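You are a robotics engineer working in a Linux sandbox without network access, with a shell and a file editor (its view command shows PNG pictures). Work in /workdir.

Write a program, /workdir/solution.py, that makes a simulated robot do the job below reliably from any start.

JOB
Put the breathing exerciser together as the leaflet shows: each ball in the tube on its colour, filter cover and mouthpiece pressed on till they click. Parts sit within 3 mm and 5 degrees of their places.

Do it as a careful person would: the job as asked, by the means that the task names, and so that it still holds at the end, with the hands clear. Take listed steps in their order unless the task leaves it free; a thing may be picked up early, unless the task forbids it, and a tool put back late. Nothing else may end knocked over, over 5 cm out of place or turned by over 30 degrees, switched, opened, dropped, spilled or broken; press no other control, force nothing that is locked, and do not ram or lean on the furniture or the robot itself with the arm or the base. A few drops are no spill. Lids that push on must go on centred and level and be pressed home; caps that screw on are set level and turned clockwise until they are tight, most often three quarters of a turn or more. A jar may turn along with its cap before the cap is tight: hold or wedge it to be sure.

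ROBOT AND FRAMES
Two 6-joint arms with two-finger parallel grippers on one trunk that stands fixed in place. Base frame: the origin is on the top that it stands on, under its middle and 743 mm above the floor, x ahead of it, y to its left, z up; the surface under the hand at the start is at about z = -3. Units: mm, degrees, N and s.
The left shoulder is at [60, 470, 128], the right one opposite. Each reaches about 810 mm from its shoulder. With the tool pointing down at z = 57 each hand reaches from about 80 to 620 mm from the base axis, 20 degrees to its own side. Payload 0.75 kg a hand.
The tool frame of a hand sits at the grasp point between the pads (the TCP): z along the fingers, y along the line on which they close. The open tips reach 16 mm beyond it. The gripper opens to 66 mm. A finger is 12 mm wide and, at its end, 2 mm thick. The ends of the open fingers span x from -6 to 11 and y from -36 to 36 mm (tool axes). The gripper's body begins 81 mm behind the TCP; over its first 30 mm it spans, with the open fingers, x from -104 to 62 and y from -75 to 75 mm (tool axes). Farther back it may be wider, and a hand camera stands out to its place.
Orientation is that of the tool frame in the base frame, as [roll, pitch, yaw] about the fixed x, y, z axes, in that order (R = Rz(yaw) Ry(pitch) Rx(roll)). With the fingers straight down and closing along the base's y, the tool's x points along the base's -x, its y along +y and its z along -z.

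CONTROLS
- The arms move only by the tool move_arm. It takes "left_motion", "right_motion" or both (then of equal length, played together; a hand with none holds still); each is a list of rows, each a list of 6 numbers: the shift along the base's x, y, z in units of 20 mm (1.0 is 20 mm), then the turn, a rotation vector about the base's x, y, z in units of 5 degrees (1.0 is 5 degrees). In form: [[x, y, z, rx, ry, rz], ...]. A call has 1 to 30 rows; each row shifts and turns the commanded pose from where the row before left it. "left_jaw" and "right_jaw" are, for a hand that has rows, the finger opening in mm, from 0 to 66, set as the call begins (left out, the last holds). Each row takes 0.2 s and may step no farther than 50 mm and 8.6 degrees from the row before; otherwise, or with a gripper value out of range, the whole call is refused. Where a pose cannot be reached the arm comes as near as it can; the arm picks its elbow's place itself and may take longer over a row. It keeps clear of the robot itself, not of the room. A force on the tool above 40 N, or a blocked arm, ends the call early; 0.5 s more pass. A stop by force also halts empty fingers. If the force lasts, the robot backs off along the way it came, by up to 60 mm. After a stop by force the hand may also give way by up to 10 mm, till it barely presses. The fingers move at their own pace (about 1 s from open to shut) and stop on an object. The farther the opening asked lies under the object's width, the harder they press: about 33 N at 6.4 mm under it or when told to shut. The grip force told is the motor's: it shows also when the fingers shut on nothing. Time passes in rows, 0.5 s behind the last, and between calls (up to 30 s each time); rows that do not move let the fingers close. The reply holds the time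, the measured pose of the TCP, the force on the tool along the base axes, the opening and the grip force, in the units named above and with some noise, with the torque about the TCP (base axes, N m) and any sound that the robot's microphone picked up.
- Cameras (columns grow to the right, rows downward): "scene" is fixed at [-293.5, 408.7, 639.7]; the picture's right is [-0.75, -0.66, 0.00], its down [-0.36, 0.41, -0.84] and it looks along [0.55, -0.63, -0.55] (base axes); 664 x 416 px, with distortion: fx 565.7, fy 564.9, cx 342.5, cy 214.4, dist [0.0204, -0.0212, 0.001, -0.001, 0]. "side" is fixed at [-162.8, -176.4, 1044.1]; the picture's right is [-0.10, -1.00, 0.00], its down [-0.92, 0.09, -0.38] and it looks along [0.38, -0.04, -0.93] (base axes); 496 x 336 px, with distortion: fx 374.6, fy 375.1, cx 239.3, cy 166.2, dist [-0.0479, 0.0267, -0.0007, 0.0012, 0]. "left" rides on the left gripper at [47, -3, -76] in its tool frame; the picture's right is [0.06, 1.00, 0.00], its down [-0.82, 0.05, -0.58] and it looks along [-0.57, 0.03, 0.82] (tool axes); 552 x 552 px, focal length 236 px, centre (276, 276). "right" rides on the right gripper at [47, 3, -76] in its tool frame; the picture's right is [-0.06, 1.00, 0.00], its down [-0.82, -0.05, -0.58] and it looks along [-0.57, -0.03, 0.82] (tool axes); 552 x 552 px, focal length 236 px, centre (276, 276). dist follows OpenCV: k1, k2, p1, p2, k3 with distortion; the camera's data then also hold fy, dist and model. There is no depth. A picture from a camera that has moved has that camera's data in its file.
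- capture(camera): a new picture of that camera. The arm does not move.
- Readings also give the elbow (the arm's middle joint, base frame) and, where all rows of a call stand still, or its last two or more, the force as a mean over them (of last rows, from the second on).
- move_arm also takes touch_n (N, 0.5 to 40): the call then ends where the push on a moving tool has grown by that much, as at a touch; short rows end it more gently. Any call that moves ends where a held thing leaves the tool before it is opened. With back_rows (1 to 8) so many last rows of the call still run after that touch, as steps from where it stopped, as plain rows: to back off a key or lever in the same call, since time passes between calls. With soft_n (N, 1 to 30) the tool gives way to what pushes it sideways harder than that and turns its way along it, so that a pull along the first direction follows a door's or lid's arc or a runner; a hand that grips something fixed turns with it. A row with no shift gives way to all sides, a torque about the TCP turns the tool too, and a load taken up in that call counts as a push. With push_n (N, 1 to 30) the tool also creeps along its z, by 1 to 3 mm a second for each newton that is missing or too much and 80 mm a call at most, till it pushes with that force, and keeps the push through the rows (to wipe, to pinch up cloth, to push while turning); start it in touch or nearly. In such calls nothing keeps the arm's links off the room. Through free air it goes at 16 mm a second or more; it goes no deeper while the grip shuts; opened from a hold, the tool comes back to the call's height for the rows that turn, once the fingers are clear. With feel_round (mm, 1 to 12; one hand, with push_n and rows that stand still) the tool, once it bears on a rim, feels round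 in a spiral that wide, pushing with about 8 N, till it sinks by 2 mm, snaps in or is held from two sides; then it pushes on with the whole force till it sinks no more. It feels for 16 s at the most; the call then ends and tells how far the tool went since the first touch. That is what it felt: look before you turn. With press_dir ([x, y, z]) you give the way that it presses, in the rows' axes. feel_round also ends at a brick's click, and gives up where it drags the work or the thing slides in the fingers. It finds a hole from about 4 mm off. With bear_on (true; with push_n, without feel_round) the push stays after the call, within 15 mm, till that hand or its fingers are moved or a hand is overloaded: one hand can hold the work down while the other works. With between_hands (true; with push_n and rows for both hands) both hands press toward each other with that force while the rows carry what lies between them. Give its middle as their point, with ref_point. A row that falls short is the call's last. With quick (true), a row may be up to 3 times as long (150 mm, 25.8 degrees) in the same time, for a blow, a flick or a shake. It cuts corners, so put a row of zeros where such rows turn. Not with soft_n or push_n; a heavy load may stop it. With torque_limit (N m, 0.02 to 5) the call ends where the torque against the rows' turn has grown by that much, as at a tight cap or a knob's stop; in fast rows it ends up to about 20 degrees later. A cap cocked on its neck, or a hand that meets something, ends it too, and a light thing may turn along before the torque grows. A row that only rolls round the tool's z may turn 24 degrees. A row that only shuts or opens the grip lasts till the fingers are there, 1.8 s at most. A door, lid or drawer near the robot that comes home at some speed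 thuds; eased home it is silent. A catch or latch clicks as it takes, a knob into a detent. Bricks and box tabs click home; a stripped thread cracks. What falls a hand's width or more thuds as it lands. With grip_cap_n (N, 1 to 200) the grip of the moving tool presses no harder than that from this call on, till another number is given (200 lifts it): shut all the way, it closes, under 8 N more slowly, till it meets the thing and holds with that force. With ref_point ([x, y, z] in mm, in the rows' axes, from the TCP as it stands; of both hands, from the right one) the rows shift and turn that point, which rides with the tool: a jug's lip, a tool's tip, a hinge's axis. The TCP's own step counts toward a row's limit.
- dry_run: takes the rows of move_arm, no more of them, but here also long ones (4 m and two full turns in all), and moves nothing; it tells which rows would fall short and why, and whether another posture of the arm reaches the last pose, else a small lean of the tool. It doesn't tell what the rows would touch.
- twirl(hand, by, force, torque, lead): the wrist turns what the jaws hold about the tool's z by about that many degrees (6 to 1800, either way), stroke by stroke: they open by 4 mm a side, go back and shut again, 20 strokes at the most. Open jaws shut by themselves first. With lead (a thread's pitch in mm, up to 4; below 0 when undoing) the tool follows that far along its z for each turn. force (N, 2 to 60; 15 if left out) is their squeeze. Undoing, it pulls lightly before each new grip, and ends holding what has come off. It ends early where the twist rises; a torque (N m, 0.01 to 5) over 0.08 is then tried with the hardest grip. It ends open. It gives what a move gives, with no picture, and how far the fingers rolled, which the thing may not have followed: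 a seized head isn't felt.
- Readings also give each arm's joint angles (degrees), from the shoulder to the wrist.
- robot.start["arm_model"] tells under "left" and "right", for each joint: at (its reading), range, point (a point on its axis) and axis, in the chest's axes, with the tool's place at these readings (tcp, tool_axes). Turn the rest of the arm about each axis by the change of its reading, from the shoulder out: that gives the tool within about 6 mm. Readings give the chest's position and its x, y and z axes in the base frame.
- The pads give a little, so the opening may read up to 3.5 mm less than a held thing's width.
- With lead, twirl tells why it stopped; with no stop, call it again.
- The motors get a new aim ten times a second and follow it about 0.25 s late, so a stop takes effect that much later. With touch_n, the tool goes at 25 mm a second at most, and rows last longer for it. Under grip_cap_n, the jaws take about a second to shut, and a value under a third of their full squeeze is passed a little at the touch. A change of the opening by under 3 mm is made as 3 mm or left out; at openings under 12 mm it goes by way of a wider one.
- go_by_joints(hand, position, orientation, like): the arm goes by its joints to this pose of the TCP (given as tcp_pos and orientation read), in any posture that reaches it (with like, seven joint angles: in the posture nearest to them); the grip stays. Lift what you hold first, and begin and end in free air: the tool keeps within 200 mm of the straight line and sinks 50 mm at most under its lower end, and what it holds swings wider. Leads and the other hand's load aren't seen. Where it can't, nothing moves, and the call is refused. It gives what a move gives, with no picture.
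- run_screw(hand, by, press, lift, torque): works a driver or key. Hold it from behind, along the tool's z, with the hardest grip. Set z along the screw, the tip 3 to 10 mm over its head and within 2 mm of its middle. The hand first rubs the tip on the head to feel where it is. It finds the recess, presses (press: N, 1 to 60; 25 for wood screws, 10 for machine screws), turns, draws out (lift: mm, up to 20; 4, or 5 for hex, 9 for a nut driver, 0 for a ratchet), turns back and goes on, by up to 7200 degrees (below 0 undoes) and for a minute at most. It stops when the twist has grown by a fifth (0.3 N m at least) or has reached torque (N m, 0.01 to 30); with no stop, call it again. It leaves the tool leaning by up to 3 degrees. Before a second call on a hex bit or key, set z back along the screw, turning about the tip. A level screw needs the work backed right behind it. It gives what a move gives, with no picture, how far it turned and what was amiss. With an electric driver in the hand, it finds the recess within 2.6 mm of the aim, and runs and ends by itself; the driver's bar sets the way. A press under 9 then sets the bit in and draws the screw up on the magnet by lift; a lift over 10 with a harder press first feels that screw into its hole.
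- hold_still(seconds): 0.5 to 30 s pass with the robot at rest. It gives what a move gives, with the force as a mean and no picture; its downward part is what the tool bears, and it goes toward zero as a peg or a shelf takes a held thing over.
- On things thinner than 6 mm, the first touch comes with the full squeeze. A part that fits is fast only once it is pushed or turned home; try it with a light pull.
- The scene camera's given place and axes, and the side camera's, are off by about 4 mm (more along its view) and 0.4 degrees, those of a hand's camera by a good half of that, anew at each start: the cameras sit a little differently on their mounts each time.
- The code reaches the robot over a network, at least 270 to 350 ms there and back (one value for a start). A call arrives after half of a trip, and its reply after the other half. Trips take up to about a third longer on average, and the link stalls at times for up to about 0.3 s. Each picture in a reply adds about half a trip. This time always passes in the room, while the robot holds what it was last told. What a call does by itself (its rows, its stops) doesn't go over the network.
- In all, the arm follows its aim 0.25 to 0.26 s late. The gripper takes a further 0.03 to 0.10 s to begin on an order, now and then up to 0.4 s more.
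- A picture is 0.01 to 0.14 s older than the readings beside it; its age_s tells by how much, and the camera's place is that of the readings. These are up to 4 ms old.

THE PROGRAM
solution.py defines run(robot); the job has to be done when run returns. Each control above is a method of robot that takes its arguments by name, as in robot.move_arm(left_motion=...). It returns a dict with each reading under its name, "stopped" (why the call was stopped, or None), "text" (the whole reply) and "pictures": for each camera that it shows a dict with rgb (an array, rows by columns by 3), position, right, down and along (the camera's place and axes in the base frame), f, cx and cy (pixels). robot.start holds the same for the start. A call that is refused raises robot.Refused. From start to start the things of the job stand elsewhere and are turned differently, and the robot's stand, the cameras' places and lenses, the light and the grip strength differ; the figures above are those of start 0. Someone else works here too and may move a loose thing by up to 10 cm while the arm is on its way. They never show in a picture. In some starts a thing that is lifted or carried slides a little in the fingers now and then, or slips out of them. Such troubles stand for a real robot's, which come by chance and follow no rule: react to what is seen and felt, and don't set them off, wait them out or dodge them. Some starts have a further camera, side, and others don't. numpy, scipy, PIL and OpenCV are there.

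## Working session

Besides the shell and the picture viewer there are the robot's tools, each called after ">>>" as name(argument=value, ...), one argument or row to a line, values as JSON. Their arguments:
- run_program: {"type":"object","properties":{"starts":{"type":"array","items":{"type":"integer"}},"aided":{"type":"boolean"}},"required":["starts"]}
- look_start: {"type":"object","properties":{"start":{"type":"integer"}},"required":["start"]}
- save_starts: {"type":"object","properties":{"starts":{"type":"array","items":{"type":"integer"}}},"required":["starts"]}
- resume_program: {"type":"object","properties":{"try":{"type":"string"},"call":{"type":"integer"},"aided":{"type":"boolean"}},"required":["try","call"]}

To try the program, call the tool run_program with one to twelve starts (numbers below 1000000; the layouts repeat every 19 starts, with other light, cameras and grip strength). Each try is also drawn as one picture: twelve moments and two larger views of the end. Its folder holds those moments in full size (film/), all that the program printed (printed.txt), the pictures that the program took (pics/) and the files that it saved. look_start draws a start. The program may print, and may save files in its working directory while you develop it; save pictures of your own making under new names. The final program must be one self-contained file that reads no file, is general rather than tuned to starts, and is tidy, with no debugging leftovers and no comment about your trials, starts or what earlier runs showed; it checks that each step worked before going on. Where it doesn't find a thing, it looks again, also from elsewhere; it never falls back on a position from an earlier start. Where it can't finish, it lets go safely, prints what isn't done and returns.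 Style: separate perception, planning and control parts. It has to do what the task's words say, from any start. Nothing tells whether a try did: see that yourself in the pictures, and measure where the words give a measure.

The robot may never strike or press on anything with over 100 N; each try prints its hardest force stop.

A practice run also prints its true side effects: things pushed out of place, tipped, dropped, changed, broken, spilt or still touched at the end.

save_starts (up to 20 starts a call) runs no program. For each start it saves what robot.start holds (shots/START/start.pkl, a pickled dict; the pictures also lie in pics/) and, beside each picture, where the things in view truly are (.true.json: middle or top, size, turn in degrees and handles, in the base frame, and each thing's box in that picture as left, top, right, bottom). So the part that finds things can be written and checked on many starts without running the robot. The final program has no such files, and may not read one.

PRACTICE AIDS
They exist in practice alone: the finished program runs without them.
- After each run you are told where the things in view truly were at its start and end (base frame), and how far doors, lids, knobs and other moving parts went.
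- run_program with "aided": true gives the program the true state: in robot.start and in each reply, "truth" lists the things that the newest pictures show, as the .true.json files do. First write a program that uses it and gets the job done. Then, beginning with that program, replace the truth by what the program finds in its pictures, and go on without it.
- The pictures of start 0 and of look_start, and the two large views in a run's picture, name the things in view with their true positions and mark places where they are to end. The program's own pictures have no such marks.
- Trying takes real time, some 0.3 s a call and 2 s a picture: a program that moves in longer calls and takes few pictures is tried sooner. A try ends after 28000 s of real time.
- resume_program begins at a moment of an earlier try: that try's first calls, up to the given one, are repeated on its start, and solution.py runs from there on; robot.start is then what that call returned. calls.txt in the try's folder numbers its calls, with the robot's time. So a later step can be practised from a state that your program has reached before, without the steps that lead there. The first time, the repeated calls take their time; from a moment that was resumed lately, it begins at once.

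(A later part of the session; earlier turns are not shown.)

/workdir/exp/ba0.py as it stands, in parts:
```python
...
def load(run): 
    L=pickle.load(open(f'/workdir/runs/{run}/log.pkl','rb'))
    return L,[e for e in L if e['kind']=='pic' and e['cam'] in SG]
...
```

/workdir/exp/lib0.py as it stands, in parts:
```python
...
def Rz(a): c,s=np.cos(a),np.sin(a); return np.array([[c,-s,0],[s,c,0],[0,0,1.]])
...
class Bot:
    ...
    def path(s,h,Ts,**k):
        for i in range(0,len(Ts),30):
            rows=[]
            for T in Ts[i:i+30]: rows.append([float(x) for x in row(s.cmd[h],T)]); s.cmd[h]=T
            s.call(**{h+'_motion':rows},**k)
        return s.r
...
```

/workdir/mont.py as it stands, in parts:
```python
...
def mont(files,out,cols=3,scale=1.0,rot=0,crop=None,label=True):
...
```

```bash
cd /workdir; cat runs/006_start18/printed.txt
```

```text
zero mean [-1.8  -2.3  -2.5   1.09  1.1  -0.02] sd [0. 0. 0. 0. 0. 0.] y [-2.3 -2.3 -2.3 -2.3] 9.7
tiny mean [-1.8  -2.3  -2.49  1.09  1.1  -0.02] sd [0.   0.   0.03 0.   0.   0.  ] y [-2.3 -2.3 -2.3 -2.3 -2.3 -2.3 -2.3 -2.3] 19.4
0.3 mean [-1.73 -2.14 -2.9   1.09  1.   -0.02] sd [0.07 0.05 0.   0.   0.   0.  ] y [-2.2 -2.2 -2.2 -2.1 -2.1 -2.1 -2.1 -2.1] 35.7
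2 mean [-1.59 -1.58 -3.09  1.09  0.9   0.01] sd [0.17 0.11 0.06 0.   0.05 0.04] y [-1.7 -1.7 -1.6 -1.6 -1.6 -1.6 -1.4 -1.4] 51.6
20 mean [-0.81 -1.44  2.91  1.08  0.2   0.09] sd [0.86 0.1  1.28 0.   0.17 0.  ] y [-1.5 -1.4 -1.3 -1.5 -1.5 -1.4 -1.3 -1.6] 67.7
20+still mean [-1.57 -1.24  2.14  1.11  0.3   0.15] sd [0.62 0.14 0.84 0.04 0.12 0.04] y [-1.4 -1.4 -1.1 -1.4 -1.2 -1.2 -1.  -1.2] 87.0
20 in 10 mean [-1.04 -1.05  3.82  1.18  0.06  0.11] sd [0.37 0.17 0.83 0.   0.07 0.  ] y [-1.1 -1.2 -1.1 -1.3 -1.  -1.  -1.  -0.7] 117.6
20 touch mean [-1.34 -0.42  3.15  1.18  0.12  0.11] sd [0.5  0.1  0.59 0.   0.12 0.  ] y [-0.3 -0.5 -0.4 -0.6 -0.5 -0.4 -0.3 -0.4] 143.3
20 soft mean [-0.79 -0.56  3.79  1.18  0.01  0.11] sd [0.23 0.09 0.39 0.   0.03 0.  ] y [-0.5 -0.5 -0.7 -0.7 -0.5 -0.5 -0.6 -0.5] 159.4
20 quick mean [-0.54  0.12  4.31  1.18 -0.04  0.2 ] sd [0.59 0.33 0.8  0.   0.12 0.03] y [-0.6 -0.2  0.4  0.4  0.4  0.2  0.1  0.3] 175.6
100 mean [-0.05 -0.12  5.99  1.18 -0.19  0.11] sd [0.91 0.49 1.05 0.   0.09 0.11] y [ 0.5  0.4  0.3  0.2 -0.7 -0.7 -0.4 -0.6] 194.9
100,2 mean [-0.2  -0.69  5.59  1.16 -0.26  0.01] sd [0.7  0.29 1.02 0.04 0.07 0.09] y [-0.5 -0.7 -0.4 -0.7 -1.1 -1.2 -0.5 -0.4] 222.4
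100+2 mean [-0.96 -0.7   5.42  1.17 -0.28  0.05] sd [0.96 0.12 0.86 0.03 0.04 0.1 ] y [-0.8 -0.7 -0.8 -0.7 -0.7 -0.7 -0.8 -0.4] 243.2
y+ mean [-0.85  1.56  4.29  1.18 -0.17  0.21] sd [0.31 0.52 0.73 0.   0.07 0.  ] y [1.4 2.3 1.4 0.5 2.  2.  1.4 1.5] 259.3
y- mean [-1.23 -1.39  3.28  1.18 -0.1   0.21] sd [0.1  0.37 0.08 0.   0.   0.  ] y [-1.2 -1.8 -1.  -0.8 -1.6 -1.2 -1.6 -1.9] 275.4
```

```bash
cd /workdir && ls -la && ls exp runs shots | head -100 && cat exp/lib0.py
```

```text
total 44
drwxr-xr-x  8 agent agent 4096 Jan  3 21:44 .
drwxr-xr-x 22 root  root  4096 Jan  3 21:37 ..
drwxr-xr-x  2 agent agent 4096 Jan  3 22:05 exp
-rw-r--r--  1 agent agent  830 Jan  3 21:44 mont.py
drwxr-xr-x  2 agent agent 4096 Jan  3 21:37 pics
drwxr-xr-x 12 agent agent 4096 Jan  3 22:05 runs
drwxr-xr-x 22 agent agent 4096 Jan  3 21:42 shots
-rw-r--r--  1 agent agent 4714 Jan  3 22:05 solution.py
drwxr-xr-x  3 agent agent 4096 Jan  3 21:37 start0
drwxr-xr-x  2 agent agent 4096 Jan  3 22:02 tmp
exp:
an1.py
ba0.py
ba1.py
ba2.py
e1.py
e2.py
e3.py
e4.py
fit0.py
fit1.py
lib0.py

runs:
002_start0
003_start1
003_start10
003_start11
003_start13
003_start2
003_start8
004_start1
005_start18
006_start18

shots:
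0
1
10
11
12
13
14
15
16
17
18
19
2
3
4
5
6
7
8
9
import numpy as np, pickle, time, cv2
from scipy.spatial.transform import Rotation as Rot
SG={'left':-1,'right':1}
def Rz(a): c,s=np.cos(a),np.sin(a); return np.array([[c,-s,0],[s,c,0],[0,0,1.]])
def Ry(a): c,s=np.cos(a),np.sin(a); return np.array([[c,0,s],[0,1,0],[-s,0,c]])
def Rx(a): c,s=np.cos(a),np.sin(a); return np.array([[1,0,0],[0,c,-s],[0,s,c]])
def SH(h): return np.array([60.,-470*SG[h],128])
L3=199.7
def TT(R,p):
    T=np.eye(4);T[:3,:3]=R;T[:3,3]=p;return T
def fk(h,q):
    R=Rz(q[0])@Ry(q[1]); p=SH(h)+R@[60,0,300]; R=R@Ry(q[2]); p=p+R@[0,0,300]
    R=R@Rz(q[3])@Ry(q[4])@Rz(q[5]); return TT(R,p+R@[0,0,L3])
def jac(h,q):
    T=fk(h,q);J=np.zeros((6,6))
    for i in range(6):
        d=np.zeros(6);d[i]=1e-6;U=fk(h,q+d)
        J[:3,i]=(U[:3,3]-T[:3,3])/1e-6;J[3:,i]=Rot.from_matrix(U[:3,:3]@T[:3,:3].T).as_rotvec()/1e-6
    return J
LIM=np.radians([[-175,175],[-104,70],[14,178],[-175,175],[-105,126],[-175,175]])
def ik(h,T):
    w=T[:3,3]-T[:3,2]*L3-SH(h); q0=np.arctan2(w[1],w[0]); r=np.hypot(w[0],w[1]); d=np.linalg.norm(w)
    a=np.hypot(60,300);b=300;o=np.arctan2(60,300)
    if d>a+b: return None
    e=np.arccos((d*d-a*a-b*b)/(2*a*b)); s=np.arctan2(r,w[2])-np.arctan2(b*np.sin(e),a+b*np.cos(e))
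    q1=s-o;q2=e+o
    M=(Rz(q0)@Ry(q1+q2)).T@T[:3,:3]
    return np.array([q0,q1,q2,np.arctan2(M[1,2],M[0,2]),np.arccos(M[2,2]),np.arctan2(M[2,1],-M[2,0])])
def ok(q,m=5): return q is not None and (q>LIM[:,0]+np.radians(m)).all() and (q<LIM[:,1]-np.radians(m)).all() and q[4]>0.3
def rd(r,h): return TT(Rot.from_euler('xyz',r[h+'_orientation'],degrees=True).as_matrix(),r[h+'_tcp_pos'])
DOWN=np.diag([-1.,1,-1])
def row(A,B): return list((B[:3,3]-A[:3,3])/20)+list(np.degrees(Rot.from_matrix(B[:3,:3]@A[:3,:3].T).as_rotvec())/5)
class Bot:
    def __init__(s,robot):
        s.robot=robot;s.r=robot.start;s.cmd={h:rd(s.r,h) for h in SG};s.log=[dict(kind='start',r=robot.start)]
    def call(s,**k):
        s.r=s.robot.move_arm(**k)
        if s.r['stopped']: print('STOPPED',s.r['stopped'])
        s.log.append(dict(kind='move',r=s.r,cmd={h:c.copy() for h,c in s.cmd.items()},k=k)); return s.r
    def path(s,h,Ts,**k):
        for i in range(0,len(Ts),30):
            rows=[]
            for T in Ts[i:i+30]: rows.append([float(x) for x in row(s.cmd[h],T)]); s.cmd[h]=T
            s.call(**{h+'_motion':rows},**k)
        return s.r
    def goj(s,h,T,**k):
        a=ik(h,s.cmd[h]);b=ik(h,T)
        for n in range(1,200):
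            Ts=[fk(h,a+(b-a)*t) for t in np.linspace(0,1,n+1)]
            R=np.array([row(A,B) for A,B in zip(Ts,Ts[1:])])
            if np.linalg.norm(R[:,:3],axis=1).max()<2.2 and np.linalg.norm(R[:,3:],axis=1).max()<1.65: break
        return s.path(h,Ts[1:]+[Ts[-1]],**k)
    def gol(s,h,T,step=30,**k):
        A=s.cmd[h];d=np.array(row(A,T));n=int(max(np.linalg.norm(d[:3])*20/step,np.linalg.norm(d[3:])/1.6))+1
        return s.path(h,[TT(Rot.from_rotvec(np.radians(d[3:]*5*t)).as_matrix()@A[:3,:3],A[:3,3]+d[:3]*20*t) for t in np.linspace(0,1,n+1)[1:]],**k)
    def cap(s,c):
        r=s.robot.capture(camera=c);s.log.append(dict(kind='pic',cam=c,pic=r['pictures'][c],r=s.r,truth=r.get('truth'),cmd={h:c.copy() for h,c in s.cmd.items()}));return r['pictures'][c]
    def save(s): pickle.dump(s.log,open('log.pkl','wb'))
def park(h): return TT(DOWN,[260,-470*SG[h],260])
```

```bash
cd /workdir && cat exp/ba0.py && cat exp/ba1.py && cat exp/ba2.py && cat mont.py
```

```text
import sys,os; sys.path.insert(0,'/workdir/exp')
from lib0 import *
import scipy.sparse as sp
def camT(p):
    R=np.array([p['right'],p['down'],p['along']]).T;u,s,v=np.linalg.svd(R);return TT(u@v,p['position'])
def load(run): 
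    L=pickle.load(open(f'/workdir/runs/{run}/log.pkl','rb'))
    return L,[e for e in L if e['kind']=='pic' and e['cam'] in SG]
def feats(P):
    masks={}
    for h in SG:
        st=np.array([e['pic']['rgb'].max(2) for e in P if e['cam']==h])
        if not len(st): continue
        m=(np.percentile(st,85,axis=0)<75).astype(np.uint8); masks[h]=(1-cv2.dilate(m,np.ones((13,13))))*255
    sift=cv2.SIFT_create(2500,contrastThreshold=0.012,enable_precise_upscale=True)
    out=[]
    for e in P:
        g=cv2.cvtColor(e['pic']['rgb'],cv2.COLOR_RGB2GRAY)
        k,d=sift.detectAndCompute(g,masks[e['cam']]);d=np.sqrt(d/d.sum(1,keepdims=True))
        out.append((np.array([x.pt for x in k])+0.5,d,np.array([x.size for x in k])))
    return out
def tracks(P,F):
    T=[camT(e['pic']) for e in P];par={}
    def find(a):
        while par.setdefault(a,a)!=a: par[a]=par[par[a]];a=par[a]
        return a
    K=np.array([[236.5,0,276],[0,236.5,276],[0,0,1]])
    for i in range(len(P)):
        for j in range(i):
            S=F[i][1]@F[j][1].T;a=S.argmax(1);b=S.argmax(0);n=np.arange(len(a));s1=S[n,a].copy();S[n,a]=0;s2=S.max(1)
            g=(b[a]==n)&((1-s1)<0.62*(1-s2));n=n[g];a=a[g]
            if len(n)<20: continue
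            E,m=cv2.findEssentialMat(F[i][0][n],F[j][0][a],K,cv2.USAC_FAST,0.99,1.0)
            if m is None or m.sum()<18: continue
            for x,y in zip(n[m[:,0]>0],a[m[:,0]>0]): par[find((i,x))]=find((j,y))
    G={}
    for k in list(par): G.setdefault(find(k),[]).append(k)
    out=[]
    for g in G.values():
        c=[i for i,_ in g];g=[x for x in g if c.count(x[0])==1]
        if len(g)>=3: out.append(g)
    return out
def skew(v):
    S=np.zeros(v.shape[:-1]+(3,3));S[...,0,1]=-v[...,2];S[...,0,2]=v[...,1];S[...,1,0]=v[...,2];S[...,1,2]=-v[...,0];S[...,2,0]=-v[...,1];S[...,2,1]=v[...,0];return S
def ba(P,F,tr):
    T0=np.array([camT(e['pic']) for e in P]);T=T0.copy();n=len(P);m=len(tr)
    ci=np.array([i for g in tr for i,_ in g]);pi=np.array([k for k,g in enumerate(tr) for _ in g]);uv=np.array([F[i][0][x] for g in tr for i,x in g]);sz=np.array([F[i][2][x] for g in tr for i,x in g])
    hand=np.array([e['cam']=='right' for e in P]).astype(int)[ci]
    intr=np.array([[236.5,276,276,0.]]*2)
    d=np.einsum('nij,nj->ni',T[ci,:3,:3],np.c_[(uv-276)/236.5,np.ones(len(uv))]);d/=np.linalg.norm(d,axis=1)[:,None]
    t=np.where(d[:,2]<-0.3,T[ci,2,3]/-np.minimum(d[:,2],-0.3),1000);Xs=T[ci,:3,3]+d*t[:,None]
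    X=np.zeros((m,3));np.add.at(X,pi,Xs);X/=np.bincount(pi)[:,None]
    for it in range(45):
        sc=max(0.5,30*0.8**it)
        R=T[ci,:3,:3];v=X[pi]-T[ci,:3,3];c=np.einsum('nji,nj->ni',R,v);z=np.maximum(c[:,2],20);xy=c[:,:2]/z[:,None];r2=(xy**2).sum(1)[:,None]
        f=intr[hand,0][:,None];r=xy*f*(1+intr[hand,3][:,None]*r2)+intr[hand,1:3]-uv
        e=np.linalg.norm(r,axis=1);s=np.maximum(1,sz/4);w=1/(1+(e/s/sc)**2)/s*(c[:,2]>20)/0.4
        D=np.zeros((len(r),2,3));D[:,0,0]=D[:,1,1]=1;D[:,:,2]=-xy;D*=(f[:,0]/z*w)[:,None,None]
        JX=D@R.transpose(0,2,1);JC=np.concatenate([-JX,JX@skew(v)],2)
        JI=np.stack([xy,xy*0+[1,0],xy*0+[0,1],xy*f*r2],2)*w[:,None,None]
        N=len(r);rows=np.arange(2*N).reshape(N,2,1)
        def mk(J,cols,nc): return sp.csr_matrix((J.ravel(),(np.broadcast_to(rows,J.shape).ravel(),np.broadcast_to(cols[:,None,:],J.shape).ravel())),(2*N,nc))
        A=mk(np.concatenate([JC,JI],2),np.c_[ci[:,None]*6+np.arange(6),6*n+hand[:,None]*4+np.arange(4)],6*n+8);B=mk(JX,pi[:,None]*3+np.arange(3),3*m);rr=(r*w[:,None]).ravel()
        V=np.zeros((m,3,3));np.add.at(V,pi,JX.transpose(0,2,1)@JX);V+=np.eye(3)*(1/(0.1*np.linalg.norm(X-[300,0,250],axis=1))**2)[:,None,None]
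        Vi=sp.bsr_matrix((np.linalg.inv(V),np.arange(m),np.arange(m+1))).tocsr()
        W=A.T@B;H=(A.T@A-W@Vi@W.T).toarray();g=A.T@rr-W@(Vi@(B.T@rr))
        pr=np.r_[np.tile([1/8]*3+[1/0.07]*3,n),np.tile([1,1,1,100.],2)*(1 if it>25 else 1e3)]**2
        dv=np.r_[np.c_[T[:,:3,3]-T0[:,:3,3],Rot.from_matrix(T[:,:3,:3]@T0[:,:3,:3].transpose(0,2,1)).as_rotvec()].ravel(),(intr-[236.5,276,276,0]).ravel()]
        dx=-np.linalg.solve(H+np.diag(pr),g+pr*dv);dX=-(Vi@(B.T@rr+W.T@dx)).reshape(m,3)
        X+=dX;intr+=dx[6*n:].reshape(2,4);dc=dx[:6*n].reshape(n,6);T[:,:3,3]+=dc[:,:3];T[:,:3,:3]=Rot.from_rotvec(dc[:,3:]).as_matrix()@T[:,:3,:3]
    print('obs',len(e),'median',np.median(e),'inl',(e<1).mean(),intr.round(3).tolist(),'min per cam',np.sort(np.bincount(ci,e<1,n))[:6])
    return T,X,intr,np.bincount(ci,e<1,n)
if __name__=='__main__':
    for run in sys.argv[1:]:
        t=time.time();L,P=load(run);F=feats(P);tr=tracks(P,F);print(run,len(tr),time.time()-t)
        pickle.dump(ba(P,F,tr),open(f'/workdir/runs/{run}/ba.pkl','wb'))
from fit0 import *
# kinematic BA with optional extra terms
def getTracks(run):
    f=f'/workdir/runs/{run}/tr.pkl'
    if not os.path.exists(f):
        L,P=load(run);F=feats(P);tr=tracks(P,F)
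        ci=np.array([i for g in tr for i,_ in g]);pi=np.array([k for k,g in enumerate(tr) for _ in g]);uv=np.array([F[i][0][x] for g in tr for i,x in g]);sz=np.array([F[i][2][x] for g in tr for i,x in g])
        pickle.dump((ci,pi,uv,sz),open(f,'wb'))
    return pickle.load(open(f,'rb'))
NP=54
def pose(d,y):
    q0=d['q'];q=q0+np.radians(y[:6]+y[12:18]*d['g']+y[18:24]*np.sign(d['dq'])+y[24:30]*np.sin(q0)+y[30:36]*np.cos(q0)+y[48:54]*np.tanh(d['g']/0.03));l=y[36:42]
    R=Rx(np.radians(y[42]))@Ry(np.radians(y[43]))@Rz(q[0])@Ry(q[1]); p=SH(d['h'])+l[:3]+R@[60,0,300+l[4]]; R=R@Ry(q[2]); p=p+R@[0,0,300+l[5]]
    R=R@Rz(q[3])@Ry(q[4])@Rz(q[5]);M=d['M'].copy();M[:3,3]+=y[6:9];M[:3,:3]=Rot.from_rotvec(np.radians(y[9:12])).as_matrix()@M[:3,:3]
    return TT(R,p+R@[0,0,L3])@M
def kba(D,tr,pri,free,x=None,X=None,its=14):
    ci,pi,uv,sz=tr;n=len(D);m=pi.max()+1;first=x is None
    x=np.zeros(2*NP+6*n) if x is None else x.copy()
    pr=1/np.r_[pri,pri,np.tile([free]*3+[free*0.15]*3,n)]**2
    for it in range(its):
        T=np.zeros((n,4,4));JP=np.zeros((6*n,len(x)))
        for i,d in enumerate(D):
            k=int(d['h']=='right')*NP;y=x[k:k+NP];t=pose(d,y)
            for j in np.nonzero(pri>1e-3)[0]:
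                z=y.copy();z[j]+=1e-4;JP[6*i:6*i+6,k+j]=lg(pose(d,z),t)/1e-4
            JP[6*i:6*i+6,2*NP+6*i:2*NP+6*i+6]=np.eye(6);JP[6*i+3:6*i+6]*=np.pi/180
            e=x[2*NP+6*i:][:6];T[i]=TT(ex(e)[:3,:3]@t[:3,:3],t[:3,3]+e[:3])
        if X is None or (first and it in(6,9)):
            dd=np.einsum('nij,nj->ni',T[ci,:3,:3],np.c_[(uv-276)/236.5,np.ones(len(uv))]);dd/=np.linalg.norm(dd,axis=1)[:,None]
            t=np.where(dd[:,2]<-0.3,T[ci,2,3]/-np.minimum(dd[:,2],-0.3),1000);Xs=T[ci,:3,3]+dd*t[:,None]
            Q=np.eye(3)-dd[:,:,None]*dd[:,None,:]*(0.97 if X is None else 0.99999);A=np.zeros((m,3,3));b=np.zeros((m,3));np.add.at(A,pi,Q);np.add.at(b,pi,(Q@Xs[:,:,None])[:,:,0]);X=np.linalg.solve(A,b[:,:,None])[:,:,0]
        sc=max(0.45,20*0.6**it) if first else 0.45
        R=T[ci,:3,:3];v=X[pi]-T[ci,:3,3];c=np.einsum('nji,nj->ni',R,v);z=np.maximum(c[:,2],20);xy=c[:,:2]/z[:,None];r=xy*236.5+276-uv
        e=np.linalg.norm(r,axis=1);s=np.maximum(1,sz/4);w=1/(1+(e/s/sc)**2)**0.7/s*(c[:,2]>20)/0.3
        Dm=np.zeros((len(r),2,3));Dm[:,0,0]=Dm[:,1,1]=1;Dm[:,:,2]=-xy;Dm*=(236.5/z*w)[:,None,None]
        JX=Dm@R.transpose(0,2,1);JC=np.concatenate([-JX,JX@skew(v)],2)
        N=len(r);rows=np.arange(2*N).reshape(N,2,1)
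        def mk(J,cols,nc): return sp.csr_matrix((J.ravel(),(np.broadcast_to(rows,J.shape).ravel(),np.broadcast_to(cols[:,None,:],J.shape).ravel())),(2*N,nc))
        A=mk(JC,ci[:,None]*6+np.arange(6),6*n);B=mk(JX,pi[:,None]*3+np.arange(3),3*m);rr=(r*w[:,None]).ravel()
        V=np.zeros((m,3,3));np.add.at(V,pi,JX.transpose(0,2,1)@JX);V+=np.eye(3)*(1/(3*np.linalg.norm(X-[300,0,250],axis=1))**2)[:,None,None]
        Vi=sp.bsr_matrix((np.linalg.inv(V),np.arange(m),np.arange(m+1))).tocsr()
        W=A.T@B;H=JP.T@(A.T@A-W@Vi@W.T).toarray()@JP;g=JP.T@(A.T@rr-W@(Vi@(B.T@rr)))
        dx=-np.linalg.solve(H+np.diag(pr),g+pr*x);dX=-(Vi@(B.T@rr+W.T@(JP@dx))).reshape(m,3)
        lim=0.3*np.linalg.norm(X-[300,0,250],axis=1);dX*=np.minimum(1,lim/(1e-9+np.linalg.norm(dX,axis=1)))[:,None]
        X=X+dX;x+=dx
    print('  median %.4f cost %.1f'%(np.median(e),np.log1p((np.minimum(e/s,3)/0.45)**2).sum()))
    return x,X,T,np.sqrt(np.diag(np.linalg.inv(H+np.diag(pr))))
def prior(mode):
    o=1e-5
    return np.array([3]*6+[2]*3+[.25]*3+[1 if 'c' in mode else o]*6+[1 if 'd' in mode else o]*6+[1 if 'w' in mode else o]*12+[3 if 's' in mode else o]*3+[3 if 'l' in mode else o]*3+[1 if 't' in mode else o]*2+[o]*4+[o]*3+[1 if 'b' in mode else o]*3)
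if __name__=='__main__':
  for run in sys.argv[1:]:
    D=data(run);tr=getTracks(run);print(run)
    x,X,T,s=kba(D,tr,prior(''),1e-4,its=22);print(x[:12],x[NP:NP+12],sep='\n')
    for mode,free in (('c',1e-4),('cdb',1e-4),('cw',1e-4),('cslt',1e-4),('c',0.4)):
        print(mode,free);y,Y,T,s=kba(D,tr,prior(mode),free,x,X,8)
        a=np.c_[y[:NP].reshape(-1,6),y[NP:2*NP].reshape(-1,6),s[:NP].reshape(-1,6)];print(a[np.abs(a).max(1)>0.003]);print(y[2*NP:].reshape(-1,6).std(0))
    pickle.dump((T,Y,y),open(f'/workdir/runs/{run}/kba.pkl','wb'))
import ba1
from ba1 import *
def pose(d,y):
    q=d['q']+np.radians(y[42:48]*d['g']+y[48:54]*np.tanh(d['g']/0.03));E=y[:42].reshape(7,6);RR=Rot.from_rotvec(np.radians(E[:,3:])).as_matrix()
    R=np.eye(3);p=SH(d['h'])
    for k,(f,l) in enumerate(((Rz,[0,0,0]),(Ry,[60,0,300]),(Ry,[0,0,300]),(Rz,[0,0,0]),(Ry,[0,0,0]),(Rz,[0,0,L3]))):
        p=p+R@E[k,:3];R=R@RR[k]@f(q[k]);p=p+R@l
    M=d['M'].copy();M[:3,3]+=E[6,:3];M[:3,:3]=RR[6]@M[:3,:3]
    return TT(R,p)@M
ba1.pose=pose
def prior(a,b):
    E=np.array([[a]*3+[b]*3]*7,float);E[6]=[2,2,2,.2,.2,.2]
    for k,ax in enumerate((5,4,4,5,4,5)): E[k,ax]=3
    return np.r_[E.ravel(),[0.5]*6,[1e-5]*3,[0.1]*3]
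for run in sys.argv[1:]:
    D=data(run);tr=getTracks(run);print(run)
    x,X,T,s=kba(D,tr,prior(2,0.5),1e-4,its=26)
    print(np.c_[x[:NP].reshape(-1,6),x[NP:2*NP].reshape(-1,6),s[:NP].reshape(-1,6)])
    y,Y,T,s=kba(D,tr,prior(2,0.5),0.4,x,X,8);print(y[2*NP:].reshape(-1,6).std(0))
    pickle.dump((T,Y,y),open(f'/workdir/runs/{run}/kba.pkl','wb'))
import sys
from PIL import Image, ImageDraw
def mont(files,out,cols=3,scale=1.0,rot=0,crop=None,label=True):
    ims=[]
    for f in files:
        im=Image.open(f).convert('RGB') if isinstance(f,str) else Image.fromarray(f)
        if crop: im=im.crop(crop)
        if rot: im=im.rotate(rot)
        im=im.resize((int(im.width*scale),int(im.height*scale)),Image.BICUBIC)
        if label and isinstance(f,str): ImageDraw.Draw(im).text((3,3),f.split('/')[-1],fill=(255,0,255))
        ims.append(im)
    w=max(i.width for i in ims);h=max(i.height for i in ims)
    cols=min(cols,len(ims))
    M=Image.new('RGB',(w*cols,h*((len(ims)+cols-1)//cols)))
    for i,im in enumerate(ims): M.paste(im,((i%cols)*w,(i//cols)*h))
    M.save(out)
if __name__=='__main__':
    mont(sys.argv[4:],sys.argv[1],int(sys.argv[2]),float(sys.argv[3]))
```

View /workdir/start0/pics/000_scene.png

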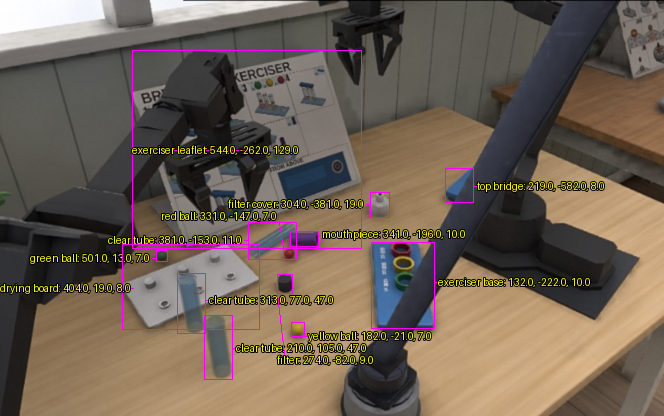

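```bash
cd /workdir && cat exp/e1.py | head -60; cat exp/fit0.py; ls runs/003_start2/pics | head -20; ls runs/004_start1/pics | wc -l; python3 - <<'E'
import glob
from mont import mont
f=sorted(glob.glob('runs/003_start2/pics/*.png'))
print(len(f))
f=[x for x in f if 'left' in x or 'right' in x]
mont(f[2::6][:12],'tmp/a.png',4,0.8)
E
```

```text
def run(robot):
    b=Bot(robot);rng=np.random.default_rng(1)
    tr={t['name']:t for t in robot.start['truth']}
    base=np.array(tr['exerciser base']['centre'])
    for h in SG: b.goj(h,park(h))
    b.cap('scene')
    for h in SG:
        P=[]
        while len(P)<36:
            tilt=np.radians(rng.uniform(0,45));az=rng.uniform(0,7);yaw=rng.uniform(-3.2,3.2)
            R=Rz(az)@Ry(tilt)@Rz(-az)@Rz(yaw)@DOWN
            v=R@np.array([-0.25,0,0.97]);d=rng.uniform(200,340)
            p=base-v*d-R@[47,0,-76];T=TT(R,p)
            C=np.array([[x,y,-81] for x in(-104,62) for y in(-75,75)]+[[0,36,16],[0,-36,16],[0,0,-240]])@R.T+p
            q=ik(h,T)
            if ok(q) and C[:,2].min()>135 and C[:,0].max()<520 and C[:,0].min()>90 and abs(q[3])<1.3: P.append((q,T))
        q=ik(h,b.cmd[h])
        while P:
            i=int(np.argmin([np.abs(a-q).max() for a,T in P]));q,T=P.pop(i)
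            b.goj(h,T);b.cap(h)
        b.goj(h,park(h))
    b.save()
from ba0 import *
from scipy.optimize import least_squares
np.set_printoptions(suppress=True,linewidth=200,precision=2)
def frames(h,q):
    R0=Rz(q[0]);R1=R0@Ry(q[1]);e=SH(h)+R1@[60,0,300];R2=R1@Ry(q[2]);w=e+R2@[0,0,300];R3=R2@Rz(q[3]);R4=R3@Ry(q[4]);R5=R4@Rz(q[5])
    return [SH(h),SH(h),e,e,w,w],[R0[:,2],R0[:,1],R0[:,1],R2[:,2],R3[:,1],R4[:,2]],R5
def grav(h,q):
    o,a,R=frames(h,q)
    cm=[(o[1],0),((o[1]+2*o[2])/3,0.79),(o[2]+a[3]*106,0.32),(o[2]+a[3]*251,0.41),(o[4]+a[5]*47,0.115),(o[4]+R@[-12,0,110],0.5)]
    return np.array([sum(np.cross(c-o[i],[0,0,-9.81*m])@a[i] for c,m in cm[i:]) for i in range(6)])/1000
def data(run):
    L,P=load(run);T,X,intr,cnt=pickle.load(open(f'/workdir/runs/{run}/ba.pkl','rb'));D=[];last={}
    for e,t,c in zip(P,T,cnt):
        h=e['cam'];U=rd(e['r'],h);q=ik(h,U);dq=q-last.get(h,ik(h,park(h)));last[h]=q
        D.append(dict(h=h,q=q,T=t,C=camT(e['pic']),M=np.linalg.inv(U)@camT(e['pic']),g=grav(h,q),dq=dq,n=c,qc=ik(h,e['cmd'][h])))
    for h in SG:
        M=np.median([d['M'] for d in D if d['h']==h],axis=0);u,s,v=np.linalg.svd(M[:3,:3]);M[:3,:3]=u@v
        for d in D:
            if d['h']==h: d['M']=M;d['q']=ik(h,d['C']@np.linalg.inv(M))
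    return D
def ex(x): return TT(Rot.from_rotvec(np.radians(x[3:6])).as_matrix(),x[:3])
def lg(A,B): return np.r_[A[:3,3]-B[:3,3],np.degrees(Rot.from_matrix(A[:3,:3]@B[:3,:3].T).as_rotvec())]
if __name__=='__main__':
  for run in sys.argv[1:]:
    D=data(run)
    def res(x,full=False):
        G=ex(x[:6]);out=[];qq=[]
        for d in D:
            y=x[7:].reshape(2,-1)[int(d['h']=='right')]
            q=d['q']+np.radians(y[:6]+y[6:12]*d['g']+y[12:18]*np.tanh(d['g']/0.03)+y[18:24]*np.sign(d['dq']))
            T=d['T'].copy();T[:3,3]=(T[:3,3]-[300,0,200])*(1+x[6]/100)+[300,0,200]
            out.append(lg(G@T,fk(d['h'],q)@d['M']@ex(y[24:30])))
            if full: qq.append(np.degrees(ik(d['h'],G@T@np.linalg.inv(d['M']@ex(y[24:30])))-d['q']))
        out=np.array(out)
        if full: return out,np.array(qq)
        return np.r_[(out/np.array([.6,.6,.6,.1,.1,.1])).ravel(),x[7:]/np.tile([2]*6+[2]*6+[2]*6+[2]*6+[2]*3+[.25]*3,2)]
    s=least_squares(res,np.zeros(67),loss='soft_l1',f_scale=2,max_nfev=15);x=s.x
    r,qq=res(x,True);print(run,x[:7]);print(x[7:].reshape(-1,6));print('rms',r.std(0),'mad',np.median(np.abs(r),0)*1.48)
    if len(sys.argv)==2:
        print(D[0]['M'].round(4).tolist(),D[-1]['M'].round(4).tolist())
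        for d,a,b in zip(D,r,qq): print(d['h'][0],int(d['n']),np.degrees(d['q']).round(0),d['g'][1:],b,a)
000_left.json
000_left.png
000_right.json
000_right.png
000_scene.json
000_scene.png
000_side.json
000_side.png
004_scene.json
004_scene.png
006_left.json
006_left.png
009_left.json
009_left.png
011_left.json
011_left.png
013_left.json
013_left.png
016_left.json
016_left.png
142
77
```

View /workdir/tmp/a.png

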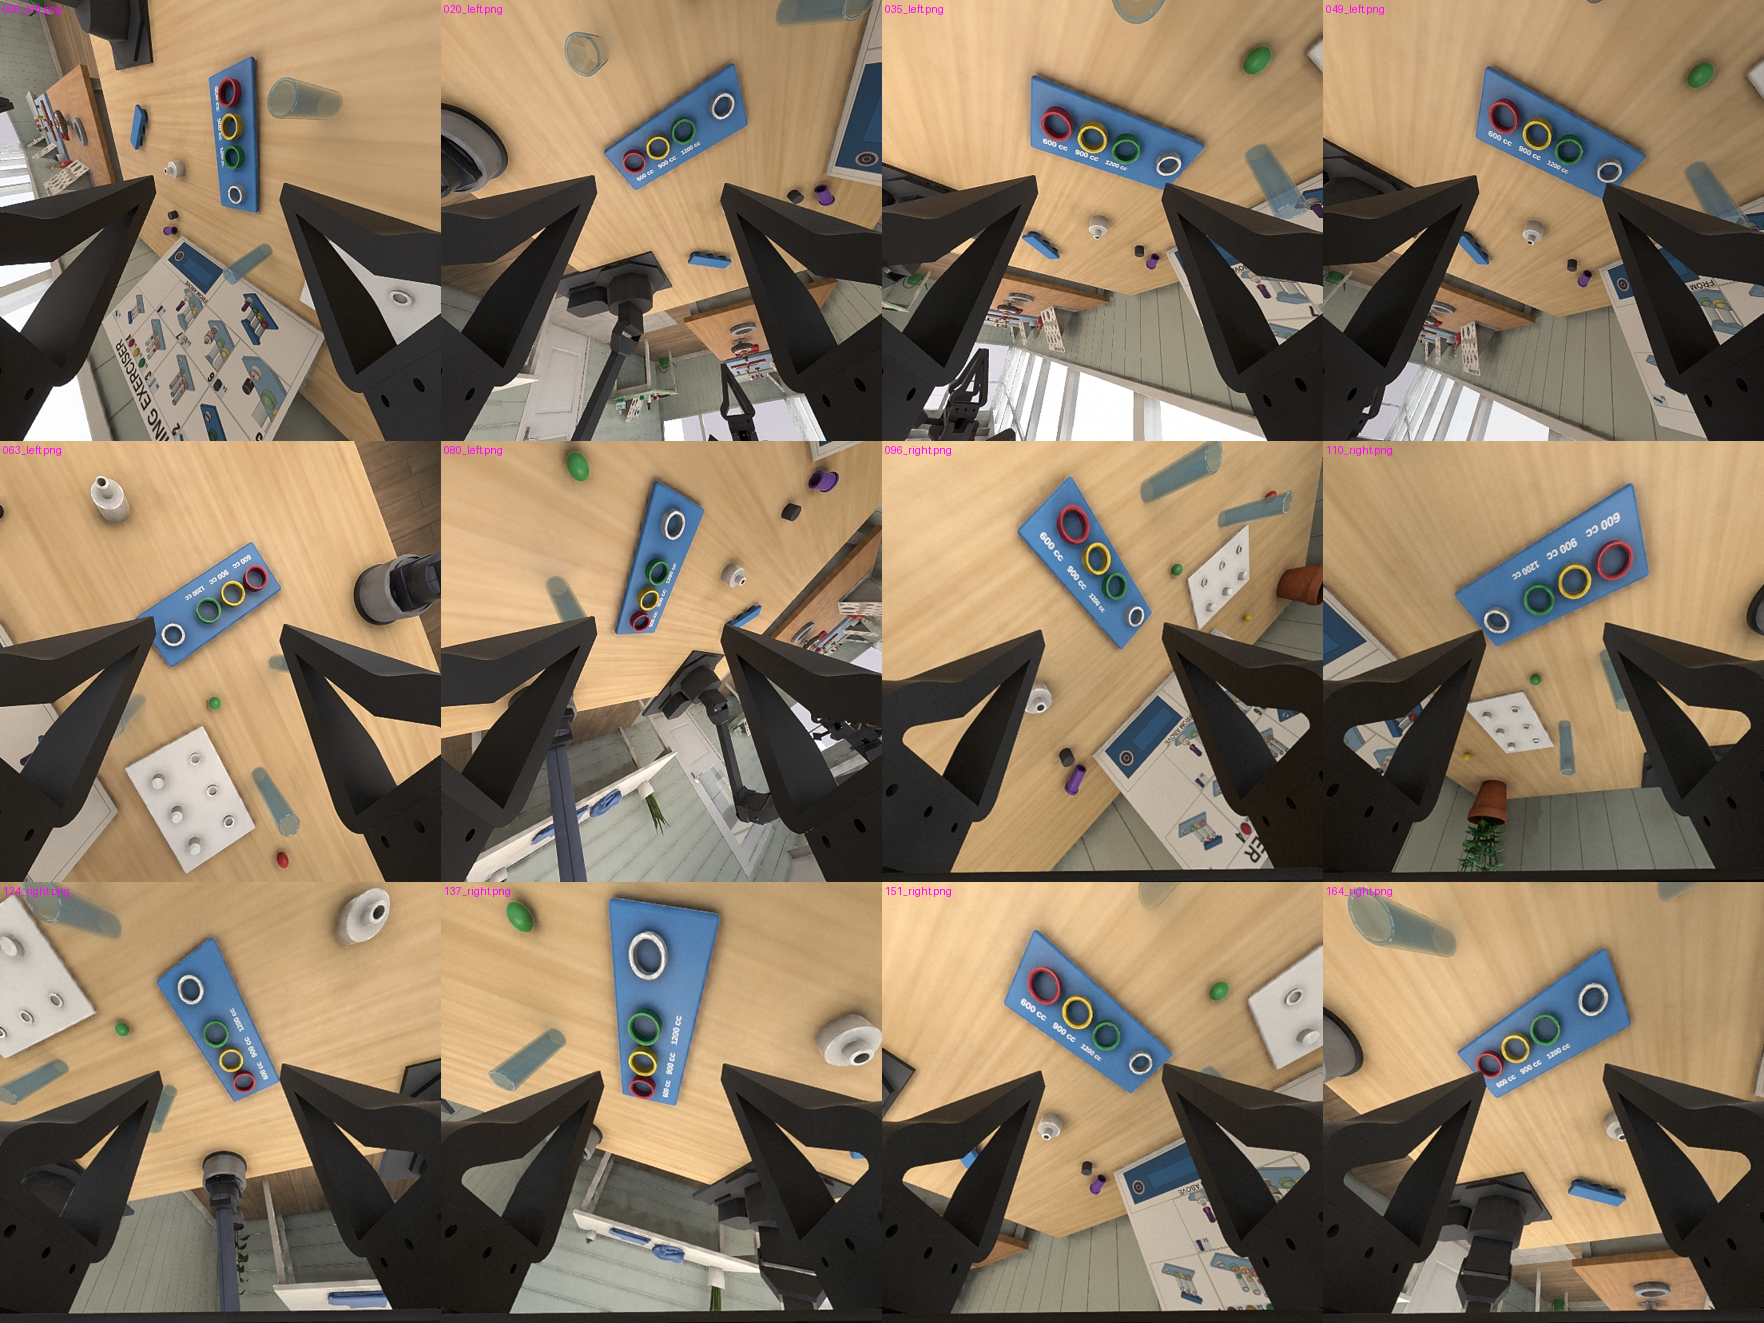

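```bash
cd /workdir && cat > exp/ortho.py <<'E'
import sys; sys.path.insert(0,'/workdir'); sys.path.insert(0,'/workdir/exp')
from ba0 import *
from mont import mont
np.set_printoptions(suppress=True,linewidth=200,precision=2)
run=sys.argv[1]
L,P=load(run);T,X,y=pickle.load(open(f'/workdir/runs/{run}/kba.pkl','rb'))
tr=L[0]['r']['truth']
for t in tr: print(t)
b=[t for t in tr if t['name']=='exerciser base'][0]
z0=b['centre'][2]-13
m=(np.abs(X[:,2]-z0)<8)&(X[:,0]>0)&(X[:,0]<600)&(np.abs(X[:,1])<500)
for s in (4,2,1,1):
    A=np.c_[X[:,:2],np.ones(len(X))];c=np.linalg.lstsq(A[m],X[m,2],rcond=None)[0];m=m&(np.abs(A@c-X[:,2])<s)
print(c,m.sum())
n=np.array([-c[0],-c[1],1]);n/=np.linalg.norm(n)
R=Rot.from_rotvec(np.cross([0,0,1],n)).as_matrix()@Rz(np.radians(b['yaw']))
p=np.array([*b['centre'][:2],c@[*b['centre'][:2],1]])
def ortho(z,s=6):
    g=np.stack(np.meshgrid(np.arange(-120,120,1/s),np.arange(55,-55,-1/s)),-1);G=np.concatenate([g,g[...,:1]*0+z],-1)@R.T+p
    st=[]
    for e,t in zip(P,T):
        if np.linalg.norm(t[:3,3]-p)>260: continue
        C=(G-t[:3,3])@t[:3,:3];uv=(C[...,:2]/C[...,2:]*236.5+275.5).astype(np.float32)
        st.append(cv2.remap(e['pic']['rgb'],uv[...,0],uv[...,1],cv2.INTER_CUBIC))
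    return np.median(st,0).astype(np.uint8)
mont([ortho(z) for z in (10,14,26)],'/workdir/tmp/a.png',1,0.8)
E
python3 exp/ortho.py 003_start2
```

```text
{'name': 'exerciser base', 'centre': [301.0, -96.0, 6.0], 'size': [220.0, 90.0, 26.0], 'yaw': 13.0, 'tilt': 0, 'foot_top_z': [-7.0, 19.0]}
{'name': 'clear tube', 'centre': [338.0, 198.0, 43.0], 'size': [28.0, 28.0, 100.0], 'yaw': -110.0, 'tilt': 0, 'foot_top_z': [-7.0, 93.0]}
{'name': 'red ball', 'centre': [360.0, 348.0, 3.0], 'size': [20.0, 20.0, 20.0], 'yaw': 20.0, 'tilt': 0, 'foot_top_z': [-7.0, 13.0]}
{'name': 'clear tube', 'centre': [237.0, 34.0, 43.0], 'size': [28.0, 28.0, 100.0], 'yaw': -87.0, 'tilt': 0, 'foot_top_z': [-7.0, 93.0]}
{'name': 'yellow ball', 'centre': [614.0, 270.0, 3.0], 'size': [20.0, 20.0, 20.0], 'yaw': 97.0, 'tilt': 0, 'foot_top_z': [-7.0, 13.0]}
{'name': 'clear tube', 'centre': [466.0, 0.0, 43.0], 'size': [28.0, 28.0, 100.0], 'yaw': 154.0, 'tilt': 0, 'foot_top_z': [-7.0, 93.0]}
{'name': 'green ball', 'centre': [360.0, 50.0, 3.0], 'size': [20.0, 20.0, 20.0], 'yaw': -119.0, 'tilt': 0, 'foot_top_z': [-7.0, 13.0]}
{'name': 'top bridge', 'centre': [311.0, -469.0, 4.0], 'size': [132.0, 38.0, 22.0], 'yaw': -40.0, 'tilt': 0, 'foot_top_z': [-7.0, 15.0]}
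{'name': 'filter', 'centre': [526.0, -312.0, 5.0], 'size': [24.0, 24.0, 24.0], 'yaw': -144.0, 'tilt': 0, 'foot_top_z': [-7.0, 17.0]}
{'name': 'filter cover', 'centre': [380.0, -272.0, 15.0], 'size': [40.0, 40.0, 44.0], 'yaw': 7.0, 'tilt': 0, 'foot_top_z': [-7.0, 37.0]}
{'name': 'mouthpiece', 'centre': [593.0, -333.0, 7.0], 'size': [29.0, 29.0, 50.0], 'yaw': 119.0, 'tilt': 93, 'foot_top_z': [-9.0, 23.0]}
{'name': 'drying board', 'centre': [450.0, 179.0, 4.0], 'size': [200.0, 130.0, 22.0], 'yaw': -87.0, 'tilt': 0, 'foot_top_z': [-7.0, 15.0]}
{'name': 'exerciser leaflet', 'centre': [667.0, -64.0, 126.0], 'size': [420.0, 193.0, 265.0], 'yaw': -86.0, 'tilt': 0, 'foot_top_z': [-7.0, 259.0]}
[ 0.    0.   -6.62] 149
```

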